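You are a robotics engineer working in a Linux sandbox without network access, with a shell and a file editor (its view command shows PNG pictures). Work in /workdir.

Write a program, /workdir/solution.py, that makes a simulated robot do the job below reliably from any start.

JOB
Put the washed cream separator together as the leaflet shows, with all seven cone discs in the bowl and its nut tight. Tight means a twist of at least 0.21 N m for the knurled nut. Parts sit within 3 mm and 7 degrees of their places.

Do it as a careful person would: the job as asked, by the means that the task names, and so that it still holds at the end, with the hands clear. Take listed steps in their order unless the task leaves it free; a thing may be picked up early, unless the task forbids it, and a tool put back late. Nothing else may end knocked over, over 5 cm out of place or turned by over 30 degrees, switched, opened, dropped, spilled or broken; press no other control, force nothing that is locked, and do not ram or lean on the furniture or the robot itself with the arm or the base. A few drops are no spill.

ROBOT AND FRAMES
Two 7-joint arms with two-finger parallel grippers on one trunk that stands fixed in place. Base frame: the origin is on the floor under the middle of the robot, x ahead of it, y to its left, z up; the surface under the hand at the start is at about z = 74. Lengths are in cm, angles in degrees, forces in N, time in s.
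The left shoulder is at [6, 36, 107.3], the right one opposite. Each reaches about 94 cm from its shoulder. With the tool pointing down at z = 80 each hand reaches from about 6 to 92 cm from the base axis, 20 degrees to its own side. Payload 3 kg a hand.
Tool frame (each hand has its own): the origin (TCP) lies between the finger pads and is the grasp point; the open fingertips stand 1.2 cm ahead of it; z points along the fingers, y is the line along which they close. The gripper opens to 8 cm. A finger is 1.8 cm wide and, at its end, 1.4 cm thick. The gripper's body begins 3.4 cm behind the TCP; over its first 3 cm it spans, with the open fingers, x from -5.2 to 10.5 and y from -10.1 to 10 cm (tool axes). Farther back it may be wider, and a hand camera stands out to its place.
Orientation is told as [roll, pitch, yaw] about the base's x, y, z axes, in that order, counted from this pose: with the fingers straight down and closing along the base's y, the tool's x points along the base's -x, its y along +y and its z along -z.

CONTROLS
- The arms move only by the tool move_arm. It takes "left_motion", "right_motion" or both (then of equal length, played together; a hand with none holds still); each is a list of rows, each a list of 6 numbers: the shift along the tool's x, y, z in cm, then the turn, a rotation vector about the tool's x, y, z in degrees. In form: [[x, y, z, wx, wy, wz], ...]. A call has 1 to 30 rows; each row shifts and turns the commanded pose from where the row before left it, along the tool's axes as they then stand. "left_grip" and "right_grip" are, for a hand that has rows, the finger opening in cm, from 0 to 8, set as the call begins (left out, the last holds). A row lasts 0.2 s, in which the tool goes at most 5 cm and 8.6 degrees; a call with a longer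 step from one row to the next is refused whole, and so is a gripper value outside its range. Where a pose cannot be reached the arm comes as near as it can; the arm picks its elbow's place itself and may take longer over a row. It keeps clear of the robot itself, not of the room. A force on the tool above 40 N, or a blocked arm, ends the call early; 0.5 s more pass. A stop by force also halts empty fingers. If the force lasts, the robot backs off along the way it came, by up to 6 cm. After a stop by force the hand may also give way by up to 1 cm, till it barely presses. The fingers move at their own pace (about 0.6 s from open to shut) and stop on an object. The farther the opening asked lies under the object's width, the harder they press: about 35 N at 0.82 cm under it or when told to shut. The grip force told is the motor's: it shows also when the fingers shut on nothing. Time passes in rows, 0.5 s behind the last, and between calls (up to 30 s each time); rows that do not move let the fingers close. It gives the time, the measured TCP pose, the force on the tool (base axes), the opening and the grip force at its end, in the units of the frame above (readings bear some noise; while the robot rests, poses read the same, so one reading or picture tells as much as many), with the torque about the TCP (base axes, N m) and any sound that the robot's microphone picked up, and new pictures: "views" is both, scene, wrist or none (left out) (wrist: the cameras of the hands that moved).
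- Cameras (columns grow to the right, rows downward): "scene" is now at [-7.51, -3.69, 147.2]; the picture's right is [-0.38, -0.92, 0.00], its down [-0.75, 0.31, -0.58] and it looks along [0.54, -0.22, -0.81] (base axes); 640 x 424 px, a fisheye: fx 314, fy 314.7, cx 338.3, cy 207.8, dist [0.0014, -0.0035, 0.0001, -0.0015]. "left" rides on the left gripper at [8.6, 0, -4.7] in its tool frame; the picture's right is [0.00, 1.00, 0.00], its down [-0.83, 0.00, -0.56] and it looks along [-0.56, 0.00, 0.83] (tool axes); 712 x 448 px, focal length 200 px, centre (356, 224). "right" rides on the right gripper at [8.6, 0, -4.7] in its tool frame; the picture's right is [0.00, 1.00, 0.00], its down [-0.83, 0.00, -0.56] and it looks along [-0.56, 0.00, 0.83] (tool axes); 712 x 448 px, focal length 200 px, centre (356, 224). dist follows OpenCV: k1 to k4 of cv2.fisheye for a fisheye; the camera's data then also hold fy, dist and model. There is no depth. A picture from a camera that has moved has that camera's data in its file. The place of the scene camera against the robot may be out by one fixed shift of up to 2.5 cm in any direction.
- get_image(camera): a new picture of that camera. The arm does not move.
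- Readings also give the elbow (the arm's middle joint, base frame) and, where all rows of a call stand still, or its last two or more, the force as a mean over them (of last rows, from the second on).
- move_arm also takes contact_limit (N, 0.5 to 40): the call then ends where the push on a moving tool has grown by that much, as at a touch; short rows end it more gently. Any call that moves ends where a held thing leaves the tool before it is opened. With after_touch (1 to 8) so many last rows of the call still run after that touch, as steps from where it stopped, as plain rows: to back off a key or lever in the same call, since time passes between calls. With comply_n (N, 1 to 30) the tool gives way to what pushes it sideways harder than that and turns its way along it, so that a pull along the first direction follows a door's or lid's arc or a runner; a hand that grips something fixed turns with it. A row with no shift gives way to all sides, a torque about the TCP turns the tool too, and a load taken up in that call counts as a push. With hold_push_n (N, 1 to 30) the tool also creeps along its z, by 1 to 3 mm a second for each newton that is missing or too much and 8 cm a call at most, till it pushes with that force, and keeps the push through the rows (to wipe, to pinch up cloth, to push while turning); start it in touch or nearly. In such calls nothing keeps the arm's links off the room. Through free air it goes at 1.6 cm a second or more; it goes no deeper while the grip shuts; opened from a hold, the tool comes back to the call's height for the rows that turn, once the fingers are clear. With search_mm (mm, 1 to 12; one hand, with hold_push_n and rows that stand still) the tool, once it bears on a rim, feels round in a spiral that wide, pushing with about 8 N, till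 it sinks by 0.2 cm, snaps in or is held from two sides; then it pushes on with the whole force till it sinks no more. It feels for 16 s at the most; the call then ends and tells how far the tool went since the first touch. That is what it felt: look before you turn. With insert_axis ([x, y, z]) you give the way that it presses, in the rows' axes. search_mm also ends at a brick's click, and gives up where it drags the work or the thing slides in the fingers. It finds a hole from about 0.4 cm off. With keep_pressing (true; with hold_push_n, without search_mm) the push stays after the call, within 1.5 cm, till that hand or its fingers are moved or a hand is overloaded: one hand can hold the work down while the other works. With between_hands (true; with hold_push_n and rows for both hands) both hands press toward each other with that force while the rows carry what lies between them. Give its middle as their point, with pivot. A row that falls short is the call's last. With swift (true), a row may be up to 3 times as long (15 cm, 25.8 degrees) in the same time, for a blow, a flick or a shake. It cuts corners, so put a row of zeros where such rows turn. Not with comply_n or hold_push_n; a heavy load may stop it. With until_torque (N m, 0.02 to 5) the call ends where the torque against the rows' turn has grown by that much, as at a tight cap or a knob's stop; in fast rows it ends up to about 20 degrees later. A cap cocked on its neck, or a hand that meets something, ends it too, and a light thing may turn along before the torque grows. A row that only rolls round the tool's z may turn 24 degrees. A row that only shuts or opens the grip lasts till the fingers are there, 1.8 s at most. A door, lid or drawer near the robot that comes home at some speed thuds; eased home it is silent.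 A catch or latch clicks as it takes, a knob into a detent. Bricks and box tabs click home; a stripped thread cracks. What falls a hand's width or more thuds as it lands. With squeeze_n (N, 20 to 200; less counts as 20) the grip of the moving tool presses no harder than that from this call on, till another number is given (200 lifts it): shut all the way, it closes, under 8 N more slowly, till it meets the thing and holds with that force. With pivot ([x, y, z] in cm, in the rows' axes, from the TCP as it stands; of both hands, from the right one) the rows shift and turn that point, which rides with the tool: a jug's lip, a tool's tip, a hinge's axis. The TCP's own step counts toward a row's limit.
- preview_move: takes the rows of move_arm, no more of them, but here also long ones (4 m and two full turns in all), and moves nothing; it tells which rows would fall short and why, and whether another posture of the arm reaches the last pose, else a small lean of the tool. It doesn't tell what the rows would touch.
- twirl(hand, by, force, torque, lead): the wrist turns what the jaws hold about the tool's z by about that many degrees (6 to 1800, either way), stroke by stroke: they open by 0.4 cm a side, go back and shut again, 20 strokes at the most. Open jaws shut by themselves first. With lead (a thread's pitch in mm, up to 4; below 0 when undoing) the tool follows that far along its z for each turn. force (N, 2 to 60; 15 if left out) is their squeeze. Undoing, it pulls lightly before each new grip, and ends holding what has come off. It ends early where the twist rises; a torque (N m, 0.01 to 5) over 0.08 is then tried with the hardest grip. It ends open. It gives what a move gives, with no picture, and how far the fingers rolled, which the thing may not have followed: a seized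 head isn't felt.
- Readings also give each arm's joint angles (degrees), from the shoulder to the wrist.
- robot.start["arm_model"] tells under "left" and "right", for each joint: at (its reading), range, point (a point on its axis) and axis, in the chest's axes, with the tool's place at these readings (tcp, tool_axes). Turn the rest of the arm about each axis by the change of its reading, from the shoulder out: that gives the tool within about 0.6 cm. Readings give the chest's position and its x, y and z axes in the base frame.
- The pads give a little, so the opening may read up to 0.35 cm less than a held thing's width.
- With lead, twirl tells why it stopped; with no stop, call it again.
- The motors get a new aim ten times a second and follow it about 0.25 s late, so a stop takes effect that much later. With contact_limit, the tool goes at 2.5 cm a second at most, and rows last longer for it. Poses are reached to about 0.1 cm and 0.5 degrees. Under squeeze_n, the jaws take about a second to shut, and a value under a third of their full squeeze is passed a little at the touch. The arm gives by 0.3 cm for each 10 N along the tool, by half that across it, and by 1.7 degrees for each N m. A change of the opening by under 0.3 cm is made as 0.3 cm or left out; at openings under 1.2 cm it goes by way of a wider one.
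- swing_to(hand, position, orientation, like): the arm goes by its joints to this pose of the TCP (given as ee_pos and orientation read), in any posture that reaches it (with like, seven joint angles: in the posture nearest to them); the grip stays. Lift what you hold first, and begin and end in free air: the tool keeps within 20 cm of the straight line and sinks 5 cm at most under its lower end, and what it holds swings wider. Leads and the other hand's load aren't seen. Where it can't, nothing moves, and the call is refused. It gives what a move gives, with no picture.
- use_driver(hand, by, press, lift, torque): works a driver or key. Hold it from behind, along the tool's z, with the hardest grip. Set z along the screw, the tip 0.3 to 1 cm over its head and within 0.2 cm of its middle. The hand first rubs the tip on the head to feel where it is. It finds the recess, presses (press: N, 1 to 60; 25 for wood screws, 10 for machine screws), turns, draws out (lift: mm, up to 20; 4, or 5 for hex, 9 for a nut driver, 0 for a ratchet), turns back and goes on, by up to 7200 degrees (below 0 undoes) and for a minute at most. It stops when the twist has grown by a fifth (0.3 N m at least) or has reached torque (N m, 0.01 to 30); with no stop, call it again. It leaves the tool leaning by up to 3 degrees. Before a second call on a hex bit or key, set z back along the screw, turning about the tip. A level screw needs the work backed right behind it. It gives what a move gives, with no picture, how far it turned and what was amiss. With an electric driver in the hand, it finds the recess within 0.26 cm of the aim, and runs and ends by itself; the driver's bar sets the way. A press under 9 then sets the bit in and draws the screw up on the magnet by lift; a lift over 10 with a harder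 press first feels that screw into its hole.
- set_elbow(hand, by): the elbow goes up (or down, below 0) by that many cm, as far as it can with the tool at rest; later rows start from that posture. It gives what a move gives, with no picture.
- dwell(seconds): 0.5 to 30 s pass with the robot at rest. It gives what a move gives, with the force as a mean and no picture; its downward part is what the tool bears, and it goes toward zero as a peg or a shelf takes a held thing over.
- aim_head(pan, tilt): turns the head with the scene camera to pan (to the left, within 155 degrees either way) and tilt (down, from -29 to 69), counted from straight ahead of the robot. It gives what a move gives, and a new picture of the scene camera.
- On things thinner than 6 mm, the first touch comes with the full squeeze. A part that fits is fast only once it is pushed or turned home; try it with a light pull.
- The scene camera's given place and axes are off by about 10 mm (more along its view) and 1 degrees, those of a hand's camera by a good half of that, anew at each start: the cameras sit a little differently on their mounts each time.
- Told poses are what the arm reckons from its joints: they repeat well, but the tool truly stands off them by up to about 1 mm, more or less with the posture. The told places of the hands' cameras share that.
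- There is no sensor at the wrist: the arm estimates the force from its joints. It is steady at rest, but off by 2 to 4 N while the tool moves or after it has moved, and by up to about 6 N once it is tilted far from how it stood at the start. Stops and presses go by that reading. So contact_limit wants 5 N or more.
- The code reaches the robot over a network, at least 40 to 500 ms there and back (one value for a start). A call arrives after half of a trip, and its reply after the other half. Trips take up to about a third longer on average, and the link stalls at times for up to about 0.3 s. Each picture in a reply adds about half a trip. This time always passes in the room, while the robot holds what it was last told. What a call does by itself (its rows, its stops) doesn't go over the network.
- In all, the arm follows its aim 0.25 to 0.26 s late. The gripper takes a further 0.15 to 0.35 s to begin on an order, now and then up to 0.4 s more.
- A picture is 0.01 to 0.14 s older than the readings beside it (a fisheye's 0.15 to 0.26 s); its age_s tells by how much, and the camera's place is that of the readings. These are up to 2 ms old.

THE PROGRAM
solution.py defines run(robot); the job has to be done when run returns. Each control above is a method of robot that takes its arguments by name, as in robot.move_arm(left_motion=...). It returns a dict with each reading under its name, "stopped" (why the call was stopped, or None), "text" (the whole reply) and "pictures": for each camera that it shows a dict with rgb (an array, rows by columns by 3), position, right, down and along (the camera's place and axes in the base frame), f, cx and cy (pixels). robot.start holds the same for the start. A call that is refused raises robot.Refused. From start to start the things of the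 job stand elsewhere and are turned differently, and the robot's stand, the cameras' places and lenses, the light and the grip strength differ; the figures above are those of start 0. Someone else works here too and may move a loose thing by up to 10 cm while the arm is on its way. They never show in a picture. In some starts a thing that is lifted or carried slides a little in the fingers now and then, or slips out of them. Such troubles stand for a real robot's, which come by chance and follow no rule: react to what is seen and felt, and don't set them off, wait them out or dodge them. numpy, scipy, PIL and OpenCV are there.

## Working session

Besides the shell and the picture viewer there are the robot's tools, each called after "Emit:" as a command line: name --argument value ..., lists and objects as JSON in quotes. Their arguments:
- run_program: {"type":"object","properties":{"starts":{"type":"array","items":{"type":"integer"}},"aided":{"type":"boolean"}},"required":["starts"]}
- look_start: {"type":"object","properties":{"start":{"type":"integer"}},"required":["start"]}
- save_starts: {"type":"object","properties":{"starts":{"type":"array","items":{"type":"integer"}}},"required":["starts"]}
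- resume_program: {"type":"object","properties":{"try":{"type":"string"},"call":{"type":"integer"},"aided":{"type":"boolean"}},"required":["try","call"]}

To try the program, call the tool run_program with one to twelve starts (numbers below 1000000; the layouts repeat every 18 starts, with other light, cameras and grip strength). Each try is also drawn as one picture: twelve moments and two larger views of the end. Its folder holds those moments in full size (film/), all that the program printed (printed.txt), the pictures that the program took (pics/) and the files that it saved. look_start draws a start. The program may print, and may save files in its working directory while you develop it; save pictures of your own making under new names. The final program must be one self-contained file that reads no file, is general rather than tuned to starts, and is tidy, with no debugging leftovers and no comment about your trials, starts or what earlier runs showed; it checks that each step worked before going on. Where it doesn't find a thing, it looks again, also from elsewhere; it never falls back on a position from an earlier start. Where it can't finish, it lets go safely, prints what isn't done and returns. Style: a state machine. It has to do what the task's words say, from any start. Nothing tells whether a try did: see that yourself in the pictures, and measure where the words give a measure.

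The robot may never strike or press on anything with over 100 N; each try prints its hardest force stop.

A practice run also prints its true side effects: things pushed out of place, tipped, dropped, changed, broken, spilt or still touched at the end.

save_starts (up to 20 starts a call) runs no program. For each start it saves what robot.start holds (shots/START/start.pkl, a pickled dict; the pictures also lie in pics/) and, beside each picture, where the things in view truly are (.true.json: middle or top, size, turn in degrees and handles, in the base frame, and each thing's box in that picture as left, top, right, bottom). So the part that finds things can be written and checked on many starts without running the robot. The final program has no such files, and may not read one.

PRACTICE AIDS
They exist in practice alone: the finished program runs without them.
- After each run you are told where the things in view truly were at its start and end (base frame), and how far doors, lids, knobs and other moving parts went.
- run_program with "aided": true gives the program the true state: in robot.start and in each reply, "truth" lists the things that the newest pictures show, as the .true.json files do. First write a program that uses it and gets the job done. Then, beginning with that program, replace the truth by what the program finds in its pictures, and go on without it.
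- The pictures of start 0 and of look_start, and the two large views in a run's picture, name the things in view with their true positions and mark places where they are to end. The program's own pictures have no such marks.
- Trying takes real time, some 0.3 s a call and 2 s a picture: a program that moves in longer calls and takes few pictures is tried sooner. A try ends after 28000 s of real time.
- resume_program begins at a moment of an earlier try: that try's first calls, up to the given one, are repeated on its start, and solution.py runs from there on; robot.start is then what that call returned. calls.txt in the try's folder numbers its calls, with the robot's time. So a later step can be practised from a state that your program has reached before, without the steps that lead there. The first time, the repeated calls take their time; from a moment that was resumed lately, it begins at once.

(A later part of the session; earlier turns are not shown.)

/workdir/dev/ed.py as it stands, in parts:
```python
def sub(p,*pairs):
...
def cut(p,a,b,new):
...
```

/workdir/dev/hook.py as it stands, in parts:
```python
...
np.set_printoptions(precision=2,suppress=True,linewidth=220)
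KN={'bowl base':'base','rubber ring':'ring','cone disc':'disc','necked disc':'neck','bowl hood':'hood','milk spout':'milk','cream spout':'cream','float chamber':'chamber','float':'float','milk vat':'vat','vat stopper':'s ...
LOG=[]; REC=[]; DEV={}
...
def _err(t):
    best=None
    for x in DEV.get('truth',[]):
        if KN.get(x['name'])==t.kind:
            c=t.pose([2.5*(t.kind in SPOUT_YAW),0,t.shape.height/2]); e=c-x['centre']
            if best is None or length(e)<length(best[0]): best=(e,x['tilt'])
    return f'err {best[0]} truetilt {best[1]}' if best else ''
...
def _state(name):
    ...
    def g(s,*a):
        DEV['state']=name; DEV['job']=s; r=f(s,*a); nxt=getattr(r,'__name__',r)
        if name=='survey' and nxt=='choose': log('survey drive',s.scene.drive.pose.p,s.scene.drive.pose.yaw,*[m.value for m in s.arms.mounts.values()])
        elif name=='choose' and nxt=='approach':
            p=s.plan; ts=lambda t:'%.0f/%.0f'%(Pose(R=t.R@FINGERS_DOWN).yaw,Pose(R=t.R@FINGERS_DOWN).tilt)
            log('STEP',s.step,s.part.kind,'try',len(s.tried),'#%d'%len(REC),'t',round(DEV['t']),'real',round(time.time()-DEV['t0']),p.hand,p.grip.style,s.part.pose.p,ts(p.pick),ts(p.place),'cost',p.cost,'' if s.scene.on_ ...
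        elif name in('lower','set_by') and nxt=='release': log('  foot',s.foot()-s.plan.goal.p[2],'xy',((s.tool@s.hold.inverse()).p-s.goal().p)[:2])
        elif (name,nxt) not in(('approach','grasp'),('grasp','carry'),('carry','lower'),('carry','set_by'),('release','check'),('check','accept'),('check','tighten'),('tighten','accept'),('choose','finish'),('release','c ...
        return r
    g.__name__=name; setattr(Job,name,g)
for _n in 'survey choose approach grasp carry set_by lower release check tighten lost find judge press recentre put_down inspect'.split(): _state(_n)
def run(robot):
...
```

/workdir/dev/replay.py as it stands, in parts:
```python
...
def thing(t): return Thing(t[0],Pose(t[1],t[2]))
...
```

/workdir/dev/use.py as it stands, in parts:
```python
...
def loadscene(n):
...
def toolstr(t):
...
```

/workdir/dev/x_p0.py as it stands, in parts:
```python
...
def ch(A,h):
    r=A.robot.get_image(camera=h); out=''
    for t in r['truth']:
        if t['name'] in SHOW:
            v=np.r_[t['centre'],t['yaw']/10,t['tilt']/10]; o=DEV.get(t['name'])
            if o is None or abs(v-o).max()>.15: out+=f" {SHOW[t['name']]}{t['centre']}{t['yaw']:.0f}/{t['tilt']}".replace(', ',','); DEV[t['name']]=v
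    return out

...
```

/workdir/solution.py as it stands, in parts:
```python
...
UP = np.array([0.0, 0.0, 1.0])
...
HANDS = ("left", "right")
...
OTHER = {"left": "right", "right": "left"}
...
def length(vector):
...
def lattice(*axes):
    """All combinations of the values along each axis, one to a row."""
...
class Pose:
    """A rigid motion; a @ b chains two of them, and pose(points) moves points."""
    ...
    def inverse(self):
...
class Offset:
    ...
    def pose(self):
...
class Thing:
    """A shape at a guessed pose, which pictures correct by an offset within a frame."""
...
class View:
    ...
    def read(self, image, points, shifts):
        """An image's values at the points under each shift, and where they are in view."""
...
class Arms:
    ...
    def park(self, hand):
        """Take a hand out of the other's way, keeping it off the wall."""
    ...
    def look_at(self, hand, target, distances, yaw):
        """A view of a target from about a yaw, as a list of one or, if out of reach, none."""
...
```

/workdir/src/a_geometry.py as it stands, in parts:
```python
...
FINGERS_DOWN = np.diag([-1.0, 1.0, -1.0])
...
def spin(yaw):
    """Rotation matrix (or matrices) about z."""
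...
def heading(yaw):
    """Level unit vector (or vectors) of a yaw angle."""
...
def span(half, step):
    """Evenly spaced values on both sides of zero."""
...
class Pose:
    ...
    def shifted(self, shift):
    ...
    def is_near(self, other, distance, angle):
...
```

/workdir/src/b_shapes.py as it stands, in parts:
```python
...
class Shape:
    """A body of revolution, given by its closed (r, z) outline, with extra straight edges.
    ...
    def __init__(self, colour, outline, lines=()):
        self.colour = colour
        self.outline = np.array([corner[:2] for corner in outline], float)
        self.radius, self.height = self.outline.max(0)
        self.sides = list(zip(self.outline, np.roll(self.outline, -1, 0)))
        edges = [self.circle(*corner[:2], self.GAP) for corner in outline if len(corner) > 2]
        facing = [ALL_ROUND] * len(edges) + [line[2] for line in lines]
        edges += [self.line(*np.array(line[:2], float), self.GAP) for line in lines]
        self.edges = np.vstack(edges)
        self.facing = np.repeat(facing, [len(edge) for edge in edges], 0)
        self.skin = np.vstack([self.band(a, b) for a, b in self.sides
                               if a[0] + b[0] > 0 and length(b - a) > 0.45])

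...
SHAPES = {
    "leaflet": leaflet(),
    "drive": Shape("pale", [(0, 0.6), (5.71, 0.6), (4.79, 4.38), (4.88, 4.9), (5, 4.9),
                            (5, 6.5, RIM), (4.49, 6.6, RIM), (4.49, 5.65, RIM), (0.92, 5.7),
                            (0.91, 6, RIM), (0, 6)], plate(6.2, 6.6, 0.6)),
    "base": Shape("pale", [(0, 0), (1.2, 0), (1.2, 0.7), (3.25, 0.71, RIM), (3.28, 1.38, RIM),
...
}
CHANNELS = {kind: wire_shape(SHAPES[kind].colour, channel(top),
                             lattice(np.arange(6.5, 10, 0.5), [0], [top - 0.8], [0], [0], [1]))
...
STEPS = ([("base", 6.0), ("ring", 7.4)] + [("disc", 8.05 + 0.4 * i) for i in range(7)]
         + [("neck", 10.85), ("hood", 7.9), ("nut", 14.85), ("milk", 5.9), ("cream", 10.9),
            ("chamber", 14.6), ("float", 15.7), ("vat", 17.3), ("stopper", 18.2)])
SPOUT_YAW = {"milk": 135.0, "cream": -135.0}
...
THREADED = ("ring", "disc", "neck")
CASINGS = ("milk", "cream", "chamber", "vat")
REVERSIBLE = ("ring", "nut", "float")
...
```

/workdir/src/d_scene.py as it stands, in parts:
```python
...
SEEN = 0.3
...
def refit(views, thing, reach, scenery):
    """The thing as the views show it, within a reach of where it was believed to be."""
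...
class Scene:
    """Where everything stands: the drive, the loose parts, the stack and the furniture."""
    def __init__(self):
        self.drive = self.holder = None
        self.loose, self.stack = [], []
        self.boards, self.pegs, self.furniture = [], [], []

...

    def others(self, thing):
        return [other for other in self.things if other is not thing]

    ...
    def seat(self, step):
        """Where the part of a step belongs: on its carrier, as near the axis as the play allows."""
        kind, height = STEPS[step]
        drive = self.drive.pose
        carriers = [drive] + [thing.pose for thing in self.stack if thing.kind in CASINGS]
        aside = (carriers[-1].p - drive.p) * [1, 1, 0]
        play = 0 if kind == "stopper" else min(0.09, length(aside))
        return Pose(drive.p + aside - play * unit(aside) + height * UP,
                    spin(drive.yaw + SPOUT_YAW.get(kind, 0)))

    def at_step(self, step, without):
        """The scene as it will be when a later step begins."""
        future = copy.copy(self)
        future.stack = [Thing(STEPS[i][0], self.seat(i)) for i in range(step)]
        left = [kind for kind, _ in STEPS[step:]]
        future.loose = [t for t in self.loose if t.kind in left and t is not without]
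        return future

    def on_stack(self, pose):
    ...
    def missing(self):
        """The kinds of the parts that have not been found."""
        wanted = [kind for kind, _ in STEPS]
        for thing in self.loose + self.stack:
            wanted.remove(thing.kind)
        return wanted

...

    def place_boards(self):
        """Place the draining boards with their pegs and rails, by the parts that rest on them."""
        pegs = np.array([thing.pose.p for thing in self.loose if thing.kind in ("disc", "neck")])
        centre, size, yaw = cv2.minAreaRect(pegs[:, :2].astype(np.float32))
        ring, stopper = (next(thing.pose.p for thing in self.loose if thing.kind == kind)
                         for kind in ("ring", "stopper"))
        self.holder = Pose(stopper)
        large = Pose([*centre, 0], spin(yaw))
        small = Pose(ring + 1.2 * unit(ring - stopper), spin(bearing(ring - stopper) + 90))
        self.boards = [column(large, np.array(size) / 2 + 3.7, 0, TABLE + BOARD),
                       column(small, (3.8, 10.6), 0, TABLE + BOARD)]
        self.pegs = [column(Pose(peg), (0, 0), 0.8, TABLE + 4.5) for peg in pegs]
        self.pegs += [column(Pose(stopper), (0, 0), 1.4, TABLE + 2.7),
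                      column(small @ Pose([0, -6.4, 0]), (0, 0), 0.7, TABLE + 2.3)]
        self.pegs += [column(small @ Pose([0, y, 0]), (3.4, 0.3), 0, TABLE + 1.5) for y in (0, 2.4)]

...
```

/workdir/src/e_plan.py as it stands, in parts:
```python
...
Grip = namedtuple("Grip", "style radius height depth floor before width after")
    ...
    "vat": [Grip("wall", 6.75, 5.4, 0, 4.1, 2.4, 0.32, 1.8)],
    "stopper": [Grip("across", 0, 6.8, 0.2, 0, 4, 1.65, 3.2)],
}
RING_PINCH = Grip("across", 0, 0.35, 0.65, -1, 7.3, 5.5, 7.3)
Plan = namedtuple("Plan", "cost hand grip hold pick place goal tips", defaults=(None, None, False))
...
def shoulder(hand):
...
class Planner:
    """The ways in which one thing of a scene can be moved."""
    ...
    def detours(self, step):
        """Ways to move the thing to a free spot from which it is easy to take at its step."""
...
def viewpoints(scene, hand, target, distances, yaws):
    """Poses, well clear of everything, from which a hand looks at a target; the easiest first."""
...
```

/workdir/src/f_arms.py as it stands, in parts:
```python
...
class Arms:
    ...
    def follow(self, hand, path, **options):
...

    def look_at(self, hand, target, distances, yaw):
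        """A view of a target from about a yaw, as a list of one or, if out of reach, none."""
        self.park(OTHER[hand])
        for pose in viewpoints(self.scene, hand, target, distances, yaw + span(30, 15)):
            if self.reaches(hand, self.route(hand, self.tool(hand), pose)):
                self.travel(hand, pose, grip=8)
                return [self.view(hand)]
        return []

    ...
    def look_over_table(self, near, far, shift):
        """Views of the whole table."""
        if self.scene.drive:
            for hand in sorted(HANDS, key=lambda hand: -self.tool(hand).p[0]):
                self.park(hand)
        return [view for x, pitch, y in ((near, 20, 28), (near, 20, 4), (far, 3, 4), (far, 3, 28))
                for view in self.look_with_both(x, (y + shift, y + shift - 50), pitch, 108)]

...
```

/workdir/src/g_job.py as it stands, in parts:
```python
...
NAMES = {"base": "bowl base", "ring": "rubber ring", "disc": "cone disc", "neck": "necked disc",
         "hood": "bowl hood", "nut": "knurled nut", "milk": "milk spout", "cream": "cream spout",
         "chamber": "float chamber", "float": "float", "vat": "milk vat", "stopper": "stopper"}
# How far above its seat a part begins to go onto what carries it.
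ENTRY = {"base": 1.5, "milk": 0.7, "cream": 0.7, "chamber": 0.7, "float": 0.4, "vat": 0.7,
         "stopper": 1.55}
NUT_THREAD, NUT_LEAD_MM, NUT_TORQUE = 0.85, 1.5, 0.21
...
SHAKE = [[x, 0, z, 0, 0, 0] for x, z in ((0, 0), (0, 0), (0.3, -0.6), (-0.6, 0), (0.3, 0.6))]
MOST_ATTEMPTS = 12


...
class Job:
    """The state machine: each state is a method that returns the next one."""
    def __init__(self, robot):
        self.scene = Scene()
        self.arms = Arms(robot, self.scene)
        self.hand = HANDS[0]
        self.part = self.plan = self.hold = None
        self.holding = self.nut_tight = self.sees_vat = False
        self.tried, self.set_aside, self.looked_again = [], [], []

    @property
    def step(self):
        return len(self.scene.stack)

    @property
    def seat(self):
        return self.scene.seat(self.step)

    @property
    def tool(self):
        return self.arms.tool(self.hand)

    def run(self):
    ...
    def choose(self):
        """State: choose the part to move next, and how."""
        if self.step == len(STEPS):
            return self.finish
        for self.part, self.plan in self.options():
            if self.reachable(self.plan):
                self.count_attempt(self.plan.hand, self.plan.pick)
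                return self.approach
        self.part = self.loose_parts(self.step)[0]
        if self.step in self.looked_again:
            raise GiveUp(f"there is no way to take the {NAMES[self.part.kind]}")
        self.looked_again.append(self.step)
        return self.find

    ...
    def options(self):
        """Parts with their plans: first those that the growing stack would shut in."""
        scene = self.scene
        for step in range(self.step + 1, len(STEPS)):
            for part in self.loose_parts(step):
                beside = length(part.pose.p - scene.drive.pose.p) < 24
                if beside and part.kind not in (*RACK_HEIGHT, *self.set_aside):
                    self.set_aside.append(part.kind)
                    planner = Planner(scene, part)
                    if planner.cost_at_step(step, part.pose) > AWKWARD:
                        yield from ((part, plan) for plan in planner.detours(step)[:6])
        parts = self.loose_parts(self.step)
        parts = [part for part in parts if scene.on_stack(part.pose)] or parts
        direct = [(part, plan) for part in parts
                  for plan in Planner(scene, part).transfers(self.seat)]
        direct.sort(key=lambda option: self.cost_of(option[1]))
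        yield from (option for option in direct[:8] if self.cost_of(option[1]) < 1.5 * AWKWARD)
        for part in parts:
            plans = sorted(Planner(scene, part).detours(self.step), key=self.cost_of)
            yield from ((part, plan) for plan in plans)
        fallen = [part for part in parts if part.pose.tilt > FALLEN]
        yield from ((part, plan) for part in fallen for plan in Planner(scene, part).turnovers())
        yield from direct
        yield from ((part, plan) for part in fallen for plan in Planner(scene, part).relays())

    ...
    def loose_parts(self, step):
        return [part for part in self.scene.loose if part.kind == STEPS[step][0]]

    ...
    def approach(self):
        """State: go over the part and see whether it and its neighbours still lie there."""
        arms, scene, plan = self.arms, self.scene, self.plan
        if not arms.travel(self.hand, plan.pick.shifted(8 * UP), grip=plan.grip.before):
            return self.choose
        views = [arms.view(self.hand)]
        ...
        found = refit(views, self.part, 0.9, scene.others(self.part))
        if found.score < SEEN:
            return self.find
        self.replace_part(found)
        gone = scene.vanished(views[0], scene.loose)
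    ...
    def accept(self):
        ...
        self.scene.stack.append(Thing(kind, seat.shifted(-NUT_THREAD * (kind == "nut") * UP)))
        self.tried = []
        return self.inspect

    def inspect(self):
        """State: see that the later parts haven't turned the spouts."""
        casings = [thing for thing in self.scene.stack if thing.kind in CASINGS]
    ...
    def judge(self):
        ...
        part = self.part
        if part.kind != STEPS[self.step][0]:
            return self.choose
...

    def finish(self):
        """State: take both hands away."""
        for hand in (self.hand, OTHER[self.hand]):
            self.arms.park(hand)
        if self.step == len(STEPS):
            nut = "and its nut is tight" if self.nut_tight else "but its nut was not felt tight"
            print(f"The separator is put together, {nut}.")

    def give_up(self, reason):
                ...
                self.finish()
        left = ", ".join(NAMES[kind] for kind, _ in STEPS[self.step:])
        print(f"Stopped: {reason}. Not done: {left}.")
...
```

```bash
cd /workdir; cp -r src dev/old/src050; cat dev/ed.py; grep -n "STEPS" src/*.py dev/hook.py dev/x_push.py dev/verify.py; cat > /tmp/e1.py <<'E'
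exec(open('/workdir/dev/ed.py').read())
import re
sub('b_shapes.py',
 ('CHANNELS = {kind', '''SHAPES["stopped vat"] = Shape("pale", [*SHAPES["vat"].corners[:-2], *(
    (r, z + 0.9, *rim) for r, z, *rim in SHAPES["stopper"].corners[3:]), (0, 0.8)])
CHANNELS = {kind'''),
 ('''        self.colour = colour
        self.outline =''','''        self.colour, self.corners = colour, outline
        self.outline ='''),
 ('CASINGS = ("milk", "cream", "chamber", "vat")','CASINGS = ("milk", "cream", "chamber", "vat", "stopped vat")'))
sub('e_plan.py',
 ('''    "stopper": [Grip("across", 0, 6.8, 0.2, 0, 4, 1.65, 3.2)],
''','''    "stopper": [Grip("across", 0, 6.8, 0.2, 0, 4, 1.65, 3.2)],
    "stopped vat": [Grip("across", 0, 7.7, 0.2, 0, 4, 1.65, 3.2)],
'''))
sub('d_scene.py',
 ('''        self.loose, self.stack = [], []
        self.boards''','''        self.steps, self.loose, self.stack = list(STEPS), [], []
        self.boards'''),
 ('kind, height = STEPS[step]','kind, height = self.steps[step]'),
 ('Thing(STEPS[i][0], self.seat(i)) for i in range(step)]\n        left = [kind for kind, _ in STEPS[step:]]\n        future.loose = [t for t in self.loose if t.kind in left and t is not without]',
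  'Thing(self.kinds[i], self.seat(i)) for i in range(step)]\n        future.loose = [t for t in self.loose if t.kind in self.kinds[step:] and t is not without]'),
 ('wanted = [kind for kind, _ in STEPS]','wanted = self.kinds'),
 ('''    def others(self, thing):''','''    @property
    def kinds(self):
        return [kind for kind, _ in self.steps]

    def others(self, thing):'''),
 ('''    def place_boards(self):''','''    def follow_casings(self, before, after):
        """Move the casings under the vat as they moved between two views; gives the longest way."""
        ways = []
        for casing in [thing for thing in self.stack if thing.kind in CASINGS[:3]]:
            first = refit([before], casing, 0.3, self.others(casing))
            motion = refit([after], first, 0.6, self.others(casing)).pose @ first.pose.inverse()
            marks = casing.pose(lattice([0, 5 * (casing.kind in SPOUT_YAW)], [0], [0]))
            ways += list(length(motion(marks) - marks))
            casing.pose = Pose(motion(casing.pose.p), casing.pose.R)
        return max(ways)

    def unstack(self, step):
        """Count the parts from a step on as loose again; the stopper stays in the vat."""
        if self.kinds[-1] == "stopper":
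            self.steps[-2:] = [("stopped vat", self.steps[-2][1])]
        self.loose += [Thing(kind, thing.pose) for kind, thing in zip(self.kinds, self.stack)][step:]
        del self.stack[step:]

    def place_boards(self):'''))
sub('g_job.py',
 ('"vat": "milk vat", "stopper": "stopper"}','"vat": "milk vat", "stopper": "stopper",\n         "stopped vat": "milk vat with its stopper"}'),
 ('"stopper": 1.55}','"stopper": 1.55, "stopped vat": 0.7}'),
 ('MOST_ATTEMPTS = 12\n','MOST_ATTEMPTS, MOST_REBUILDS = 12, 2\n'),
 ('''        self.tried, self.set_aside, self.looked_again = [], [], []
''','''        self.tried, self.set_aside, self.looked_again = [], [], []
        self.open_views, self.jolts = [], []
'''),
 ('''        if self.step == len(STEPS):
            return self.finish
''','''        if self.step == len(self.scene.steps):
            return self.review
'''),
 ('''        """Parts with their plans: first those that the growing stack would shut in."""
        scene = self.scene
        for step in range(self.step + 1, len(STEPS)):
            for part in self.loose_parts(step):
''','''        """Parts with their plans: first those that are in the way or would be shut in."""
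        scene = self.scene
        later = range(self.step + 1, len(scene.steps))
        for step in reversed(later if self.jolts else ()):
            for part in self.loose_parts(step):
                if scene.on_stack(part.pose):
                    plans = sorted(Planner(scene, part).detours(step), key=self.cost_of)
                    yield from ((part, plan) for plan in plans)
                    return
        for step in later:
            for part in self.loose_parts(step):
'''),
 ('part.kind == STEPS[step][0]]','part.kind == self.scene.kinds[step]]'),
 ('''        if found.score < SEEN:
            return self.find
''','''        shifted = scene.on_stack(found.pose) and length(found.pose.p - self.part.pose.p) > 0.4
        if found.score < SEEN or shifted and found.kind == "float":
            return self.find
'''),
 ('''        self.tried = []
        return self.inspect
''','''        self.tried = []
        if kind == "float":
            self.open_views = self.front_views()
        return self.inspect
'''),
 ('if part.kind != STEPS[self.step][0]:','if part.kind != self.scene.kinds[self.step]:'),
 ('''    def finish(self):
        """State: take both hands away."""
        for hand in (self.hand, OTHER[self.hand]):
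            self.arms.park(hand)
        if self.step == len(STEPS):
            nut = "and its nut is tight" if self.nut_tight else "but its nut was not felt tight"
            print(f"The separator is put together, {nut}.")
''','''    def front_views(self):
        """A view of the casings, from the same place each time, as a list of one or none."""
        drive = self.scene.drive.pose
        hands = sorted(HANDS, key=lambda hand: length(drive.p - shoulder(hand)))
        looks = (self.arms.look_at(hand, drive(14 * UP), [26], drive.yaw) for hand in hands)
        return next(filter(None, looks), [])

    def review(self):
        """State: if the casings were jolted since the float was last seen, set it afresh."""
        scene = self.scene
        self.jolts.append(any(scene.follow_casings(*pair) > 0.12
                              for pair in zip(self.open_views, self.front_views())))
        if not self.jolts[-1] or len(self.jolts) > MOST_REBUILDS:
            return self.finish
        askew = [step for step, thing in enumerate(scene.stack) if thing.kind in CASINGS[1:]
                 and length((thing.pose.p - scene.drive.pose.p)[:2]) > 0.2]
        scene.unstack(min([scene.kinds.index("float")] + askew))
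        return self.choose

    def finish(self):
        """State: take both hands away."""
        for hand in sorted(HANDS, key=lambda hand: -self.arms.tool(hand).p[0]):
            self.arms.park(hand)
        if self.step == len(self.scene.steps):
            nut = "and its nut is tight" if self.nut_tight else "but its nut was not felt tight"
            print(f"The separator is put together, {nut}.")
            if self.jolts[-1]:
                print("The float may have been shaken out of its place.")
'''),
 ('NAMES[kind] for kind, _ in STEPS[self.step:])','NAMES[kind] for kind in self.scene.kinds[self.step:])'))
E
python3 /tmp/e1.py; grep -n STEPS src/*.py; ./build.sh final; awk 'length>100' solution.py
```

```text
def sub(p,*pairs):
    p='/workdir/src/'+p; s=open(p).read()
    for a,b in pairs:
        assert a in s,(p,a); s=s.replace(a,b)
    open(p,'w').write(s)
def cut(p,a,b,new):
    p='/workdir/src/'+p; s=open(p).read(); i=s.index(a); j=s.index(b,i) if b else len(s); open(p,'w').write(s[:i]+new+s[j:])
src/b_shapes.py:180:STEPS = ([("base", 6.0), ("ring", 7.4)] + [("disc", 8.05 + 0.4 * i) for i in range(7)]
src/d_scene.py:191:        kind, height = STEPS[step]
src/d_scene.py:202:        future.stack = [Thing(STEPS[i][0], self.seat(i)) for i in range(step)]
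src/d_scene.py:203:        left = [kind for kind, _ in STEPS[step:]]
src/d_scene.py:220:        wanted = [kind for kind, _ in STEPS]
src/g_job.py:93:        if self.step == len(STEPS):
src/g_job.py:114:        for step in range(self.step + 1, len(STEPS)):
src/g_job.py:143:        return [part for part in self.scene.loose if part.kind == STEPS[step][0]]
src/g_job.py:535:        if part.kind != STEPS[self.step][0]:
src/g_job.py:577:        if self.step == len(STEPS):
src/g_job.py:590:        left = ", ".join(NAMES[kind] for kind, _ in STEPS[self.step:])
dev/x_push.py:22:    _survey(J); J.set_aside=[k for k in ('hood','nut')]; del STEPS[1:12]
src/b_shapes.py:182:STEPS = ([("base", 6.0), ("ring", 7.4)] + [("disc", 8.05 + 0.4 * i) for i in range(7)]
src/d_scene.py:175:        self.steps, self.loose, self.stack = list(STEPS), [], []
        self.loose += [Thing(kind, thing.pose) for kind, thing in zip(self.kinds, self.stack)][step:]
```

```bash
cd /workdir; cat > /tmp/e2.py <<'E'
exec(open('/workdir/dev/ed.py').read())
cut('d_scene.py','    def follow_casings','    def place_boards','''    def follow_casings(self, before, after):
        """Move the casings under the vat as they moved between two views; gives the longest way."""
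        ways = []
        for step in map(self.kinds.index, CASINGS[:3]):
            casing = self.stack[step]
            first = refit([before], casing, 0.3, self.others(casing))
            motion = refit([after], first, 0.6, self.others(casing)).pose @ first.pose.inverse()
            marks = casing.pose(lattice([0, 5 * (casing.kind in SPOUT_YAW)], [0], [0]))
            ways += list(length(motion(marks) - marks))
            self.stack[step] = Thing(casing.kind, Pose(motion(casing.pose.p), casing.pose.R))
        return max(ways)

    def unstack(self, step):
        """Count the parts from a step on as loose again; the stopper stays in the vat."""
        if self.kinds[-1] == "stopper":
            self.steps[-2:] = [("stopped vat", self.steps[-2][1])]
        self.loose += map(Thing, self.kinds[step:], [thing.pose for thing in self.stack[step:]])
        del self.stack[step:]

''')
sub('f_arms.py',('''        if self.scene.drive:
            for hand in sorted(HANDS, key=lambda hand: -self.tool(hand).p[0]):
                self.park(hand)
''','''        if self.scene.drive:
            self.park_both()
'''),('''    def look_at(self''','''    def park_both(self):
        for hand in sorted(HANDS, key=lambda hand: -self.tool(hand).p[0]):
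            self.park(hand)

    def look_at(self'''))
sub('g_job.py',('''        for hand in sorted(HANDS, key=lambda hand: -self.arms.tool(hand).p[0]):
            self.arms.park(hand)
''','''        self.arms.park_both()
'''))
E
python3 /tmp/e2.py
sed -i "s/'survey choose approach grasp carry set_by lower release check tighten lost find judge press recentre put_down inspect'/'survey choose approach grasp carry set_by lower release check tighten lost find judge press recentre put_down inspect review'/; s/('choose','finish'),/('choose','review'),('review','finish'),/; s/if KN.get(x\['name'\])==t.kind:/if KN.get(x['name'])==t.kind.split()[-1]:/" dev/hook.py
cat > dev/x_rev.py <<'E'
SHOW={'milk spout':'milk','cream spout':'cream','float chamber':'cham','float':'FLOAT','milk vat':'vat','vat stopper':'stop'}
def tr(J,truth=None):
    o=[]; D=J.scene.drive.pose
    for t in truth or DEV['truth']:
        if t['name'] in SHOW:
            c=np.array(t['centre'],float); s='spout' in t['name']
            if s: c-=2.5*heading(t['yaw'])
            o.append(f"{SHOW[t['name']]}[{10*(c[0]-D.p[0]):.0f},{10*(c[1]-D.p[1]):.0f},{c[2]}]"+(f"{t['yaw']:.0f}" if s else '')+(f"/{t['tilt']}" if t['tilt'] else ''))
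    return ' '.join(o).replace('-0,','0,')
def now(J,names=None):
    T=J.arms.robot.get_image(camera=J.hand)['truth']; return tr(J,[t for t in T if not names or SHOW.get(t['name']) in names] or T[:1])
_survey=Job.survey
def _x(J):
    _survey(J); J.set_aside=['hood','nut']; del J.scene.steps[1:12]
    return J.choose
Job.survey=_x
_fc=Scene.follow_casings
def _f(S,a,b):
    w=_fc(S,a,b); print('WAY %.2f'%w,'dcam %.2f'%length(a.pose.p-b.pose.p),tr(DEV['job'])); return w
Scene.follow_casings=_f
_lg=Job.let_go
def _l(J):
    A,h=J.arms,J.hand
    if J.part.kind=='stopper' and J.scene.on_stack(J.tool):
        print('pushed',now(J,['FLOAT','cham']))
        if np.random.default_rng().random()<PROVOKE:
            T=J.tool.shifted(-.05*UP); was=now(J,['FLOAT'])
            for i in range(4):
                A.follow(h,[Pose(T.p,spin(3*np.sin(a))@T.R) for a in np.linspace(0,2*np.pi,30)]); s=now(J,['FLOAT'])
                if s!=was: break
            print('provoked',i+1,s)
    elif J.part.kind=='stopped vat' and J.scene.on_stack(J.tool): print('reset',now(J,['FLOAT']))
    _lg(J)
Job.let_go=_l
PROVOKE=.65
E
./build.sh dev dev/x_rev.py; cat dev/use.py; ls dev/snaps | head -30; sed -n 1,30p dev/t_plan.py
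```

```text
import glob,json,pickle,sys,time,os
exec(''.join(open(f).read() for f in sorted(glob.glob('/workdir/src/[a-z]_*.py'))))
np.set_printoptions(precision=2,suppress=True,linewidth=200)
def loadpic(f):
    j=json.load(open(f[:-4]+'.json')); j['rgb']=cv2.imread(f)[...,::-1].copy(); return j
def loadview(f,m,w=8):
    p=loadpic(f); v=View(p,m,w); v.raw=p['rgb']; v.name=f; return v
KN={'bowl base':'base','rubber ring':'ring','cone disc':'disc','necked disc':'neck','bowl hood':'hood','milk spout':'milk','cream spout':'cream','float chamber':'chamber','float':'float','milk vat':'vat','vat stopper':'stopper','knurled nut':'nut','bowl nut':'nut'}
def truth(n):
    out=[]
    for t in json.load(open(f'/workdir/shots/{n%18}/pics/000_scene.true.json'))['things']:
        p=np.r_[t['centre'][:2],t['foot_top_z'][0]]
        if 'spout' in t['name']: p-=2.5*heading(t['yaw'])
        out.append(Thing(KN[t['name']],Pose(p,spin(t['yaw'])),(.1,.1,.02,.1,.1,1)))
    return out
def overlay(v,things,centre,rad,size=360,rot=True):
    u=v.project(np.array(centre)); h=rad*v.focal/v.pose.local(np.array(centre))[2]; s=size/(2*h)
    A=np.array([[-s,0,size/2+s*u[0]],[0,-s,size/2+s*u[1]]]); raw=getattr(v,'raw',None)
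    raw=(v.rgb.clip(0,255).astype(np.uint8) if raw is None else raw)
    im=cv2.warpAffine(raw,A,(size,size),flags=cv2.INTER_CUBIC)
    for t in things:
        P,_=v.edges(t.shape,t.pose); P=P[v.sees(P,[o for o in things if o is not t])]
        for q in v.project(P)@A[:,:2].T+A[:,2]:
            if 0<=q[0]<size-1 and 0<=q[1]<size-1: im[int(q[1]):int(q[1])+2,int(q[0]):int(q[0])+2]=(0,255,0)
    return im
def full(v,things=(),s=1):
    raw=getattr(v,'raw',None); im=(v.rgb.clip(0,255).astype(np.uint8) if raw is None else raw).copy()
    im[cv2.morphologyEx(v.free,cv2.MORPH_GRADIENT,np.ones((2,2),np.uint8))>0]=(0,255,255)
    im=cv2.resize(im,None,fx=s,fy=s,interpolation=cv2.INTER_CUBIC if s>=1 else cv2.INTER_AREA)
    for t in things:
        P,_=v.edges(t.shape,t.pose); P=P[v.sees(P,[o for o in things if o is not t])]
        for q in (v.project(P)+.5)*s: im[int(q[1]),int(q[0])]=(0,255,0)
    return im[::-1,::-1].copy()
def label(im,t):
    im=np.ascontiguousarray(im); cv2.putText(im,str(t),(3,13),0,.45,(0,0,0),3); cv2.putText(im,str(t),(3,13),0,.45,(255,255,255),1); return im
def sheet(ims,c,f='/workdir/pics/m.png'):
    ims=list(ims)
    while len(ims)%c: ims.append(0*ims[0])
    cv2.imwrite(f,np.vstack([np.hstack(ims[i:i+c]) for i in range(0,len(ims),c)])[...,::-1])
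def section(v,xy,rmax,z0,z1,res=.02,s=None):
    d=unit(np.r_[np.array(xy)-v.pose.p[:2],0]); s=np.array([d[1],-d[0],0]) if s is None else s
    r=np.arange(-rmax,rmax,res); z=np.arange(z1,z0,-res)
    P=np.r_[xy,0]+r[None,:,None]*s+z[:,None,None]*UP
    im=cv2.remap(v.raw,v.project(P).astype(np.float32),None,cv2.INTER_CUBIC)
    for a in range(-int(rmax),int(rmax)+1):
        for b in range(1,int(z1-z0)+1): cv2.circle(im,(int((a+rmax)/res),int((z1-z0-b)/res)),1,(0,255,0),-1)
    return im
def M1(h):
    m=Offset([.8]*6); m.value=np.array({'right':[.564,-.345,-.823,.062,-.297,.453],'left':[-.015,-.384,.156,.411,.064,-.016]}[h]); return m
def survey(n):
    M=pickle.load(open('/workdir/dev/mounts.pkl','rb')); V=[]
    for h in HANDS:
        m=Offset([.8]*6); m.value=M[n,h]; V+=[loadview(f,m) for f in sorted(glob.glob(f'/workdir/runs/01[34]_start{n}/pics/*{h}.png'))]
    return V
def ortho(V,z=74,res=.3):
    xs=np.arange(125,15,-res); ys=np.arange(90,-95,-res); P=lattice(xs,ys,[z]); best=np.zeros(len(P)); im=np.zeros((len(P),3),np.uint8)
    for v in V:
        w=v.sees(P)/length(P-v.pose.p); k=w>best; best[k]=w[k]; im[k]=sample(v.rgb,v.project(P[k]))
    im=im.reshape(len(xs),len(ys),3)
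    for x in range(20,125,20):
        for y in range(-80,90,20): cv2.circle(im,(int((90-y)/res),int((125-x)/res)),3 if (x,y)==(60,0) else 1,(0,255,0),-1)
    return im
def loadscene(n):
    d=pickle.load(open(f'/workdir/dev/scene{n%18}.pkl','rb')); S=Scene(); T=[Thing(k,Pose(p,R)) for k,p,R in d['things']]
    S.drive,S.loose=T[0],T[1:]; S.boards,S.pegs,S.furniture=([[*c[:7],-np.inf,c[-1]] for c in d[k]] for k in ('boards','pegs','furniture')); return S
def toolstr(t):
    u=Pose(R=t.R@FINGERS_DOWN); return f'{u.yaw:.0f}/{u.tilt:.0f}'
def fits(pat='*'):
    for f in sorted(glob.glob(f'/workdir/dev/fits/{pat}.pkl')): yield from pickle.load(open(f,'rb'))
def unpack(d):
    V=[]
    for p,m,dr,o in d['views']:
        M=Offset([1]*6); M.value=m; p=dict(p,rgb=cv2.imread(p['file'])[...,::-1].copy()); v=View(p,M,o); v.raw=p['rgb']; v.drift.value=dr; v.update(); V.append(v)
    T=lambda t:Thing(t[0],Pose(t[1],t[2]))
    return V,T(d['thing']),Pose(*d['tool']),[T(t) for t in d['others']],T(d['found'])
def finds(pat='*'):
    for f in sorted(glob.glob(f'/workdir/dev/finds/{pat}.pkl')): yield from pickle.load(open(f,'rb'))
def unpack2(d):
    V=[]
    for p,m,dr,o in d['views']:
        M=Offset([1]*6); M.value=m; p=dict(p,rgb=cv2.imread(p['file'])[...,::-1].copy()); v=View(p,M,o); v.raw=p['rgb']; v.drift.value=dr; v.update(); V.append(v)
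    T=lambda t:Thing(t[0],Pose(t[1],t[2])); S=Scene(); S.drive=T(d['drive']); S.loose=[T(t) for t in d['loose']]; S.stack=[T(t) for t in d['stack']]; S.boards,S.pegs,S.furniture=d['fixed']; S.holder=Pose(d['holder'])
    return V,S
030_start82.pkl
030_start83.pkl
030_start84.pkl
030_start85.pkl
030_start86.pkl
030_start87.pkl
030_start88.pkl
030_start89.pkl
030_start90.pkl
030_start91.pkl
035_start92.pkl
035_start95.pkl
035_start96.pkl
038_start102.pkl
038_start103.pkl
038_start105.pkl
038_start107.pkl
038_start108.pkl
exec(open('/workdir/dev/use.py').read())
class Rb: start={}
for n in (map(int,sys.argv[1:]) if sys.argv[1:] else range(18)):
    J=Job(Rb); S=J.scene=loadscene(n); S.place_boards(); o=''; t0=time.time()
    while J.step<len(STEPS):
        x=next(J.options(),None); k=STEPS[J.step][0]
        if not x: o+=k+':NONE '; t=J.loose_parts(J.step)[0]
        else:
            t,P=x; J.hand=P.hand; tilt=Pose(R=P.place.R@FINGERS_DOWN).tilt
            o+=(t.kind[:2]+':' if t.kind!='disc' else '')+P.hand[0].upper()+(f"{tilt:.0f}" if tilt>1 else '')+(f"({P.cost:.0f})" if P.cost>6 else '')+('* ' if not S.on_stack(P.goal) else ' ')
            if not S.on_stack(P.goal): S.loose[S.loose.index(t)]=Thing(t.kind,P.goal); continue
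        S.loose.remove(t); S.stack.append(Thing(k,S.seat(J.step)))
    print(n,o,round(time.time()-t0),flush=True)
```

```bash
cd /workdir; cat > dev/t_reb.py <<'E'
exec(open('/workdir/dev/use.py').read())
class Rb: start={}
for n in (map(int,sys.argv[1:]) if sys.argv[1:] else range(18)):
    J=Job(Rb); S=J.scene=loadscene(n); S.place_boards(); o=''; t0=time.time()
    S.loose=[]; 
    while J.step<len(STEPS): S.stack.append(Thing(S.kinds[J.step],S.seat(J.step)))
    d=S.drive.pose; vs=[]
    for h in sorted(HANDS, key=lambda hand: length(d.p - shoulder(hand))):
        a=viewpoints(S,h,d(14*UP),[26],d.yaw+span(30,15)); b=viewpoints(S.at_step(16,None),h,d(14*UP),[26],d.yaw+span(30,15))
        vs.append(f'{h[0]}{toolstr(a[0])}={a[0].is_near(b[0],.01,.1)}' if a else 'none')
    S.unstack(13); J.jolts=[True]
    while J.step<len(S.steps):
        x=next(J.options(),None); k=S.kinds[J.step]
        if not x: o+=k+':NONE '; break
        else:
            t,P=x; J.hand=P.hand; tilt=Pose(R=P.place.R@FINGERS_DOWN).tilt
            o+=(t.kind[:2]+':' if t.kind!='disc' else '')+P.hand[0].upper()+(f"{tilt:.0f}" if tilt>1 else '')+(f"({P.cost:.0f})" if P.cost>6 else '')+('* ' if not S.on_stack(P.goal) else ' ')
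            if not S.on_stack(P.goal): S.loose[S.loose.index(t)]=Thing(t.kind,P.goal); continue
        S.loose.remove(t); S.stack.append(Thing(k,S.seat(J.step)))
    print(n,vs,o,round(time.time()-t0),flush=True)
E
export OMP_NUM_THREADS=1; (python3 dev/t_reb.py 0 1 2 3 4 5 6 7 8 > /tmp/a.txt 2>&1 & python3 dev/t_reb.py 9 10 11 12 13 14 15 16 17 > /tmp/b.txt 2>&1; wait); cat /tmp/a.txt /tmp/b.txt; python3 -c "
exec(open('/workdir/dev/use.py').read()); print(SHAPES['stopped vat'].outline.tolist())"
```

```text
0 ['r-0/0=True', 'l-0/0=True'] st:R* fl:R8(7)* ch:R* cr:R ch:R fl:R8 st:R  8
1 ['r-0/0=True', 'l-0/0=True'] st:R* fl:R8(8)* ch:R8* cr:R ch:R8 fl:R8 st:R  10
2 ['r0/0=True', 'l0/0=True'] st:R* fl:R* ch:R* cr:R ch:R fl:R st:R  8
3 ['r0/0=True', 'l0/0=True'] st:R* fl:R8(9)* ch:R8* cr:R ch:R8 fl:R8 st:R  11
4 ['r-0/0=True', 'l-30/0=True'] st:R* fl:R8(8)* ch:R* cr:R ch:R fl:R8 st:R  9
5 ['r0/0=True', 'l0/0=True'] st:R* fl:R* ch:R* cr:R ch:R fl:R st:R  9
6 ['l0/0=True', 'r0/0=True'] st:R8(6)* fl:L* ch:L* cr:R ch:L fl:L st:R8  8
7 ['r-0/0=True', 'l-0/0=True'] st:R* fl:R8(7)* ch:R* cr:R ch:R fl:R8 st:R  8
8 ['r-0/0=True', 'l-0/0=True'] st:R* fl:R* ch:R* cr:R ch:R fl:R st:R  8
9 ['r0/0=True', 'l-30/10=True'] st:R* fl:R8(8)* ch:R* cr:R ch:R fl:R8 st:R  9
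10 ['r-0/0=True', 'l-0/0=True'] st:R* fl:R8(9)* ch:R8* cr:R ch:R8 fl:R8 st:R  11
11 ['l0/0=True', 'r0/0=True'] st:R* fl:R* ch:R* cr:R ch:R fl:R st:R  8
12 ['r-0/0=True', 'l-30/0=True'] st:R* fl:R8(10)* ch:R* cr:R ch:R fl:R8 st:R  9
13 ['r0/0=True', 'l-30/0=True'] st:R* fl:R8(11)* ch:R8* cr:R ch:R8 fl:R8 st:R  10
14 ['r-0/0=True', 'l-30/0=True'] st:R* fl:R8(10)* ch:R* cr:R ch:R fl:R8 st:R  11
15 ['r-0/0=True', 'l-30/0=True'] st:R* fl:R8(13)* ch:R8* cr:R ch:R8 fl:R8 st:R  11
16 ['r0/0=True', 'l0/0=True'] st:R* fl:R8(8)* ch:R8* cr:R ch:R8 fl:R8 st:R  10
17 ['r-0/0=True', 'l-0/0=True'] st:R* fl:R8(8)* ch:R* cr:R ch:R fl:R8 st:R  10
[[5.1, 0.8], [5.1, 0.0], [5.42, 0.0], [5.22, 0.91], [6.92, 3.55], [6.9, 6.19], [6.61, 6.21], [6.6, 3.7], [4.89, 1.06], [1.0, 1.1], [1.0, 2.36], [0.8, 2.5], [0.8, 2.75], [0.4, 3.25], [0.4, 6.65], [0.85, 6.7], [0.85, 8.35], [0.0, 8.5], [0.0, 0.8]]
```

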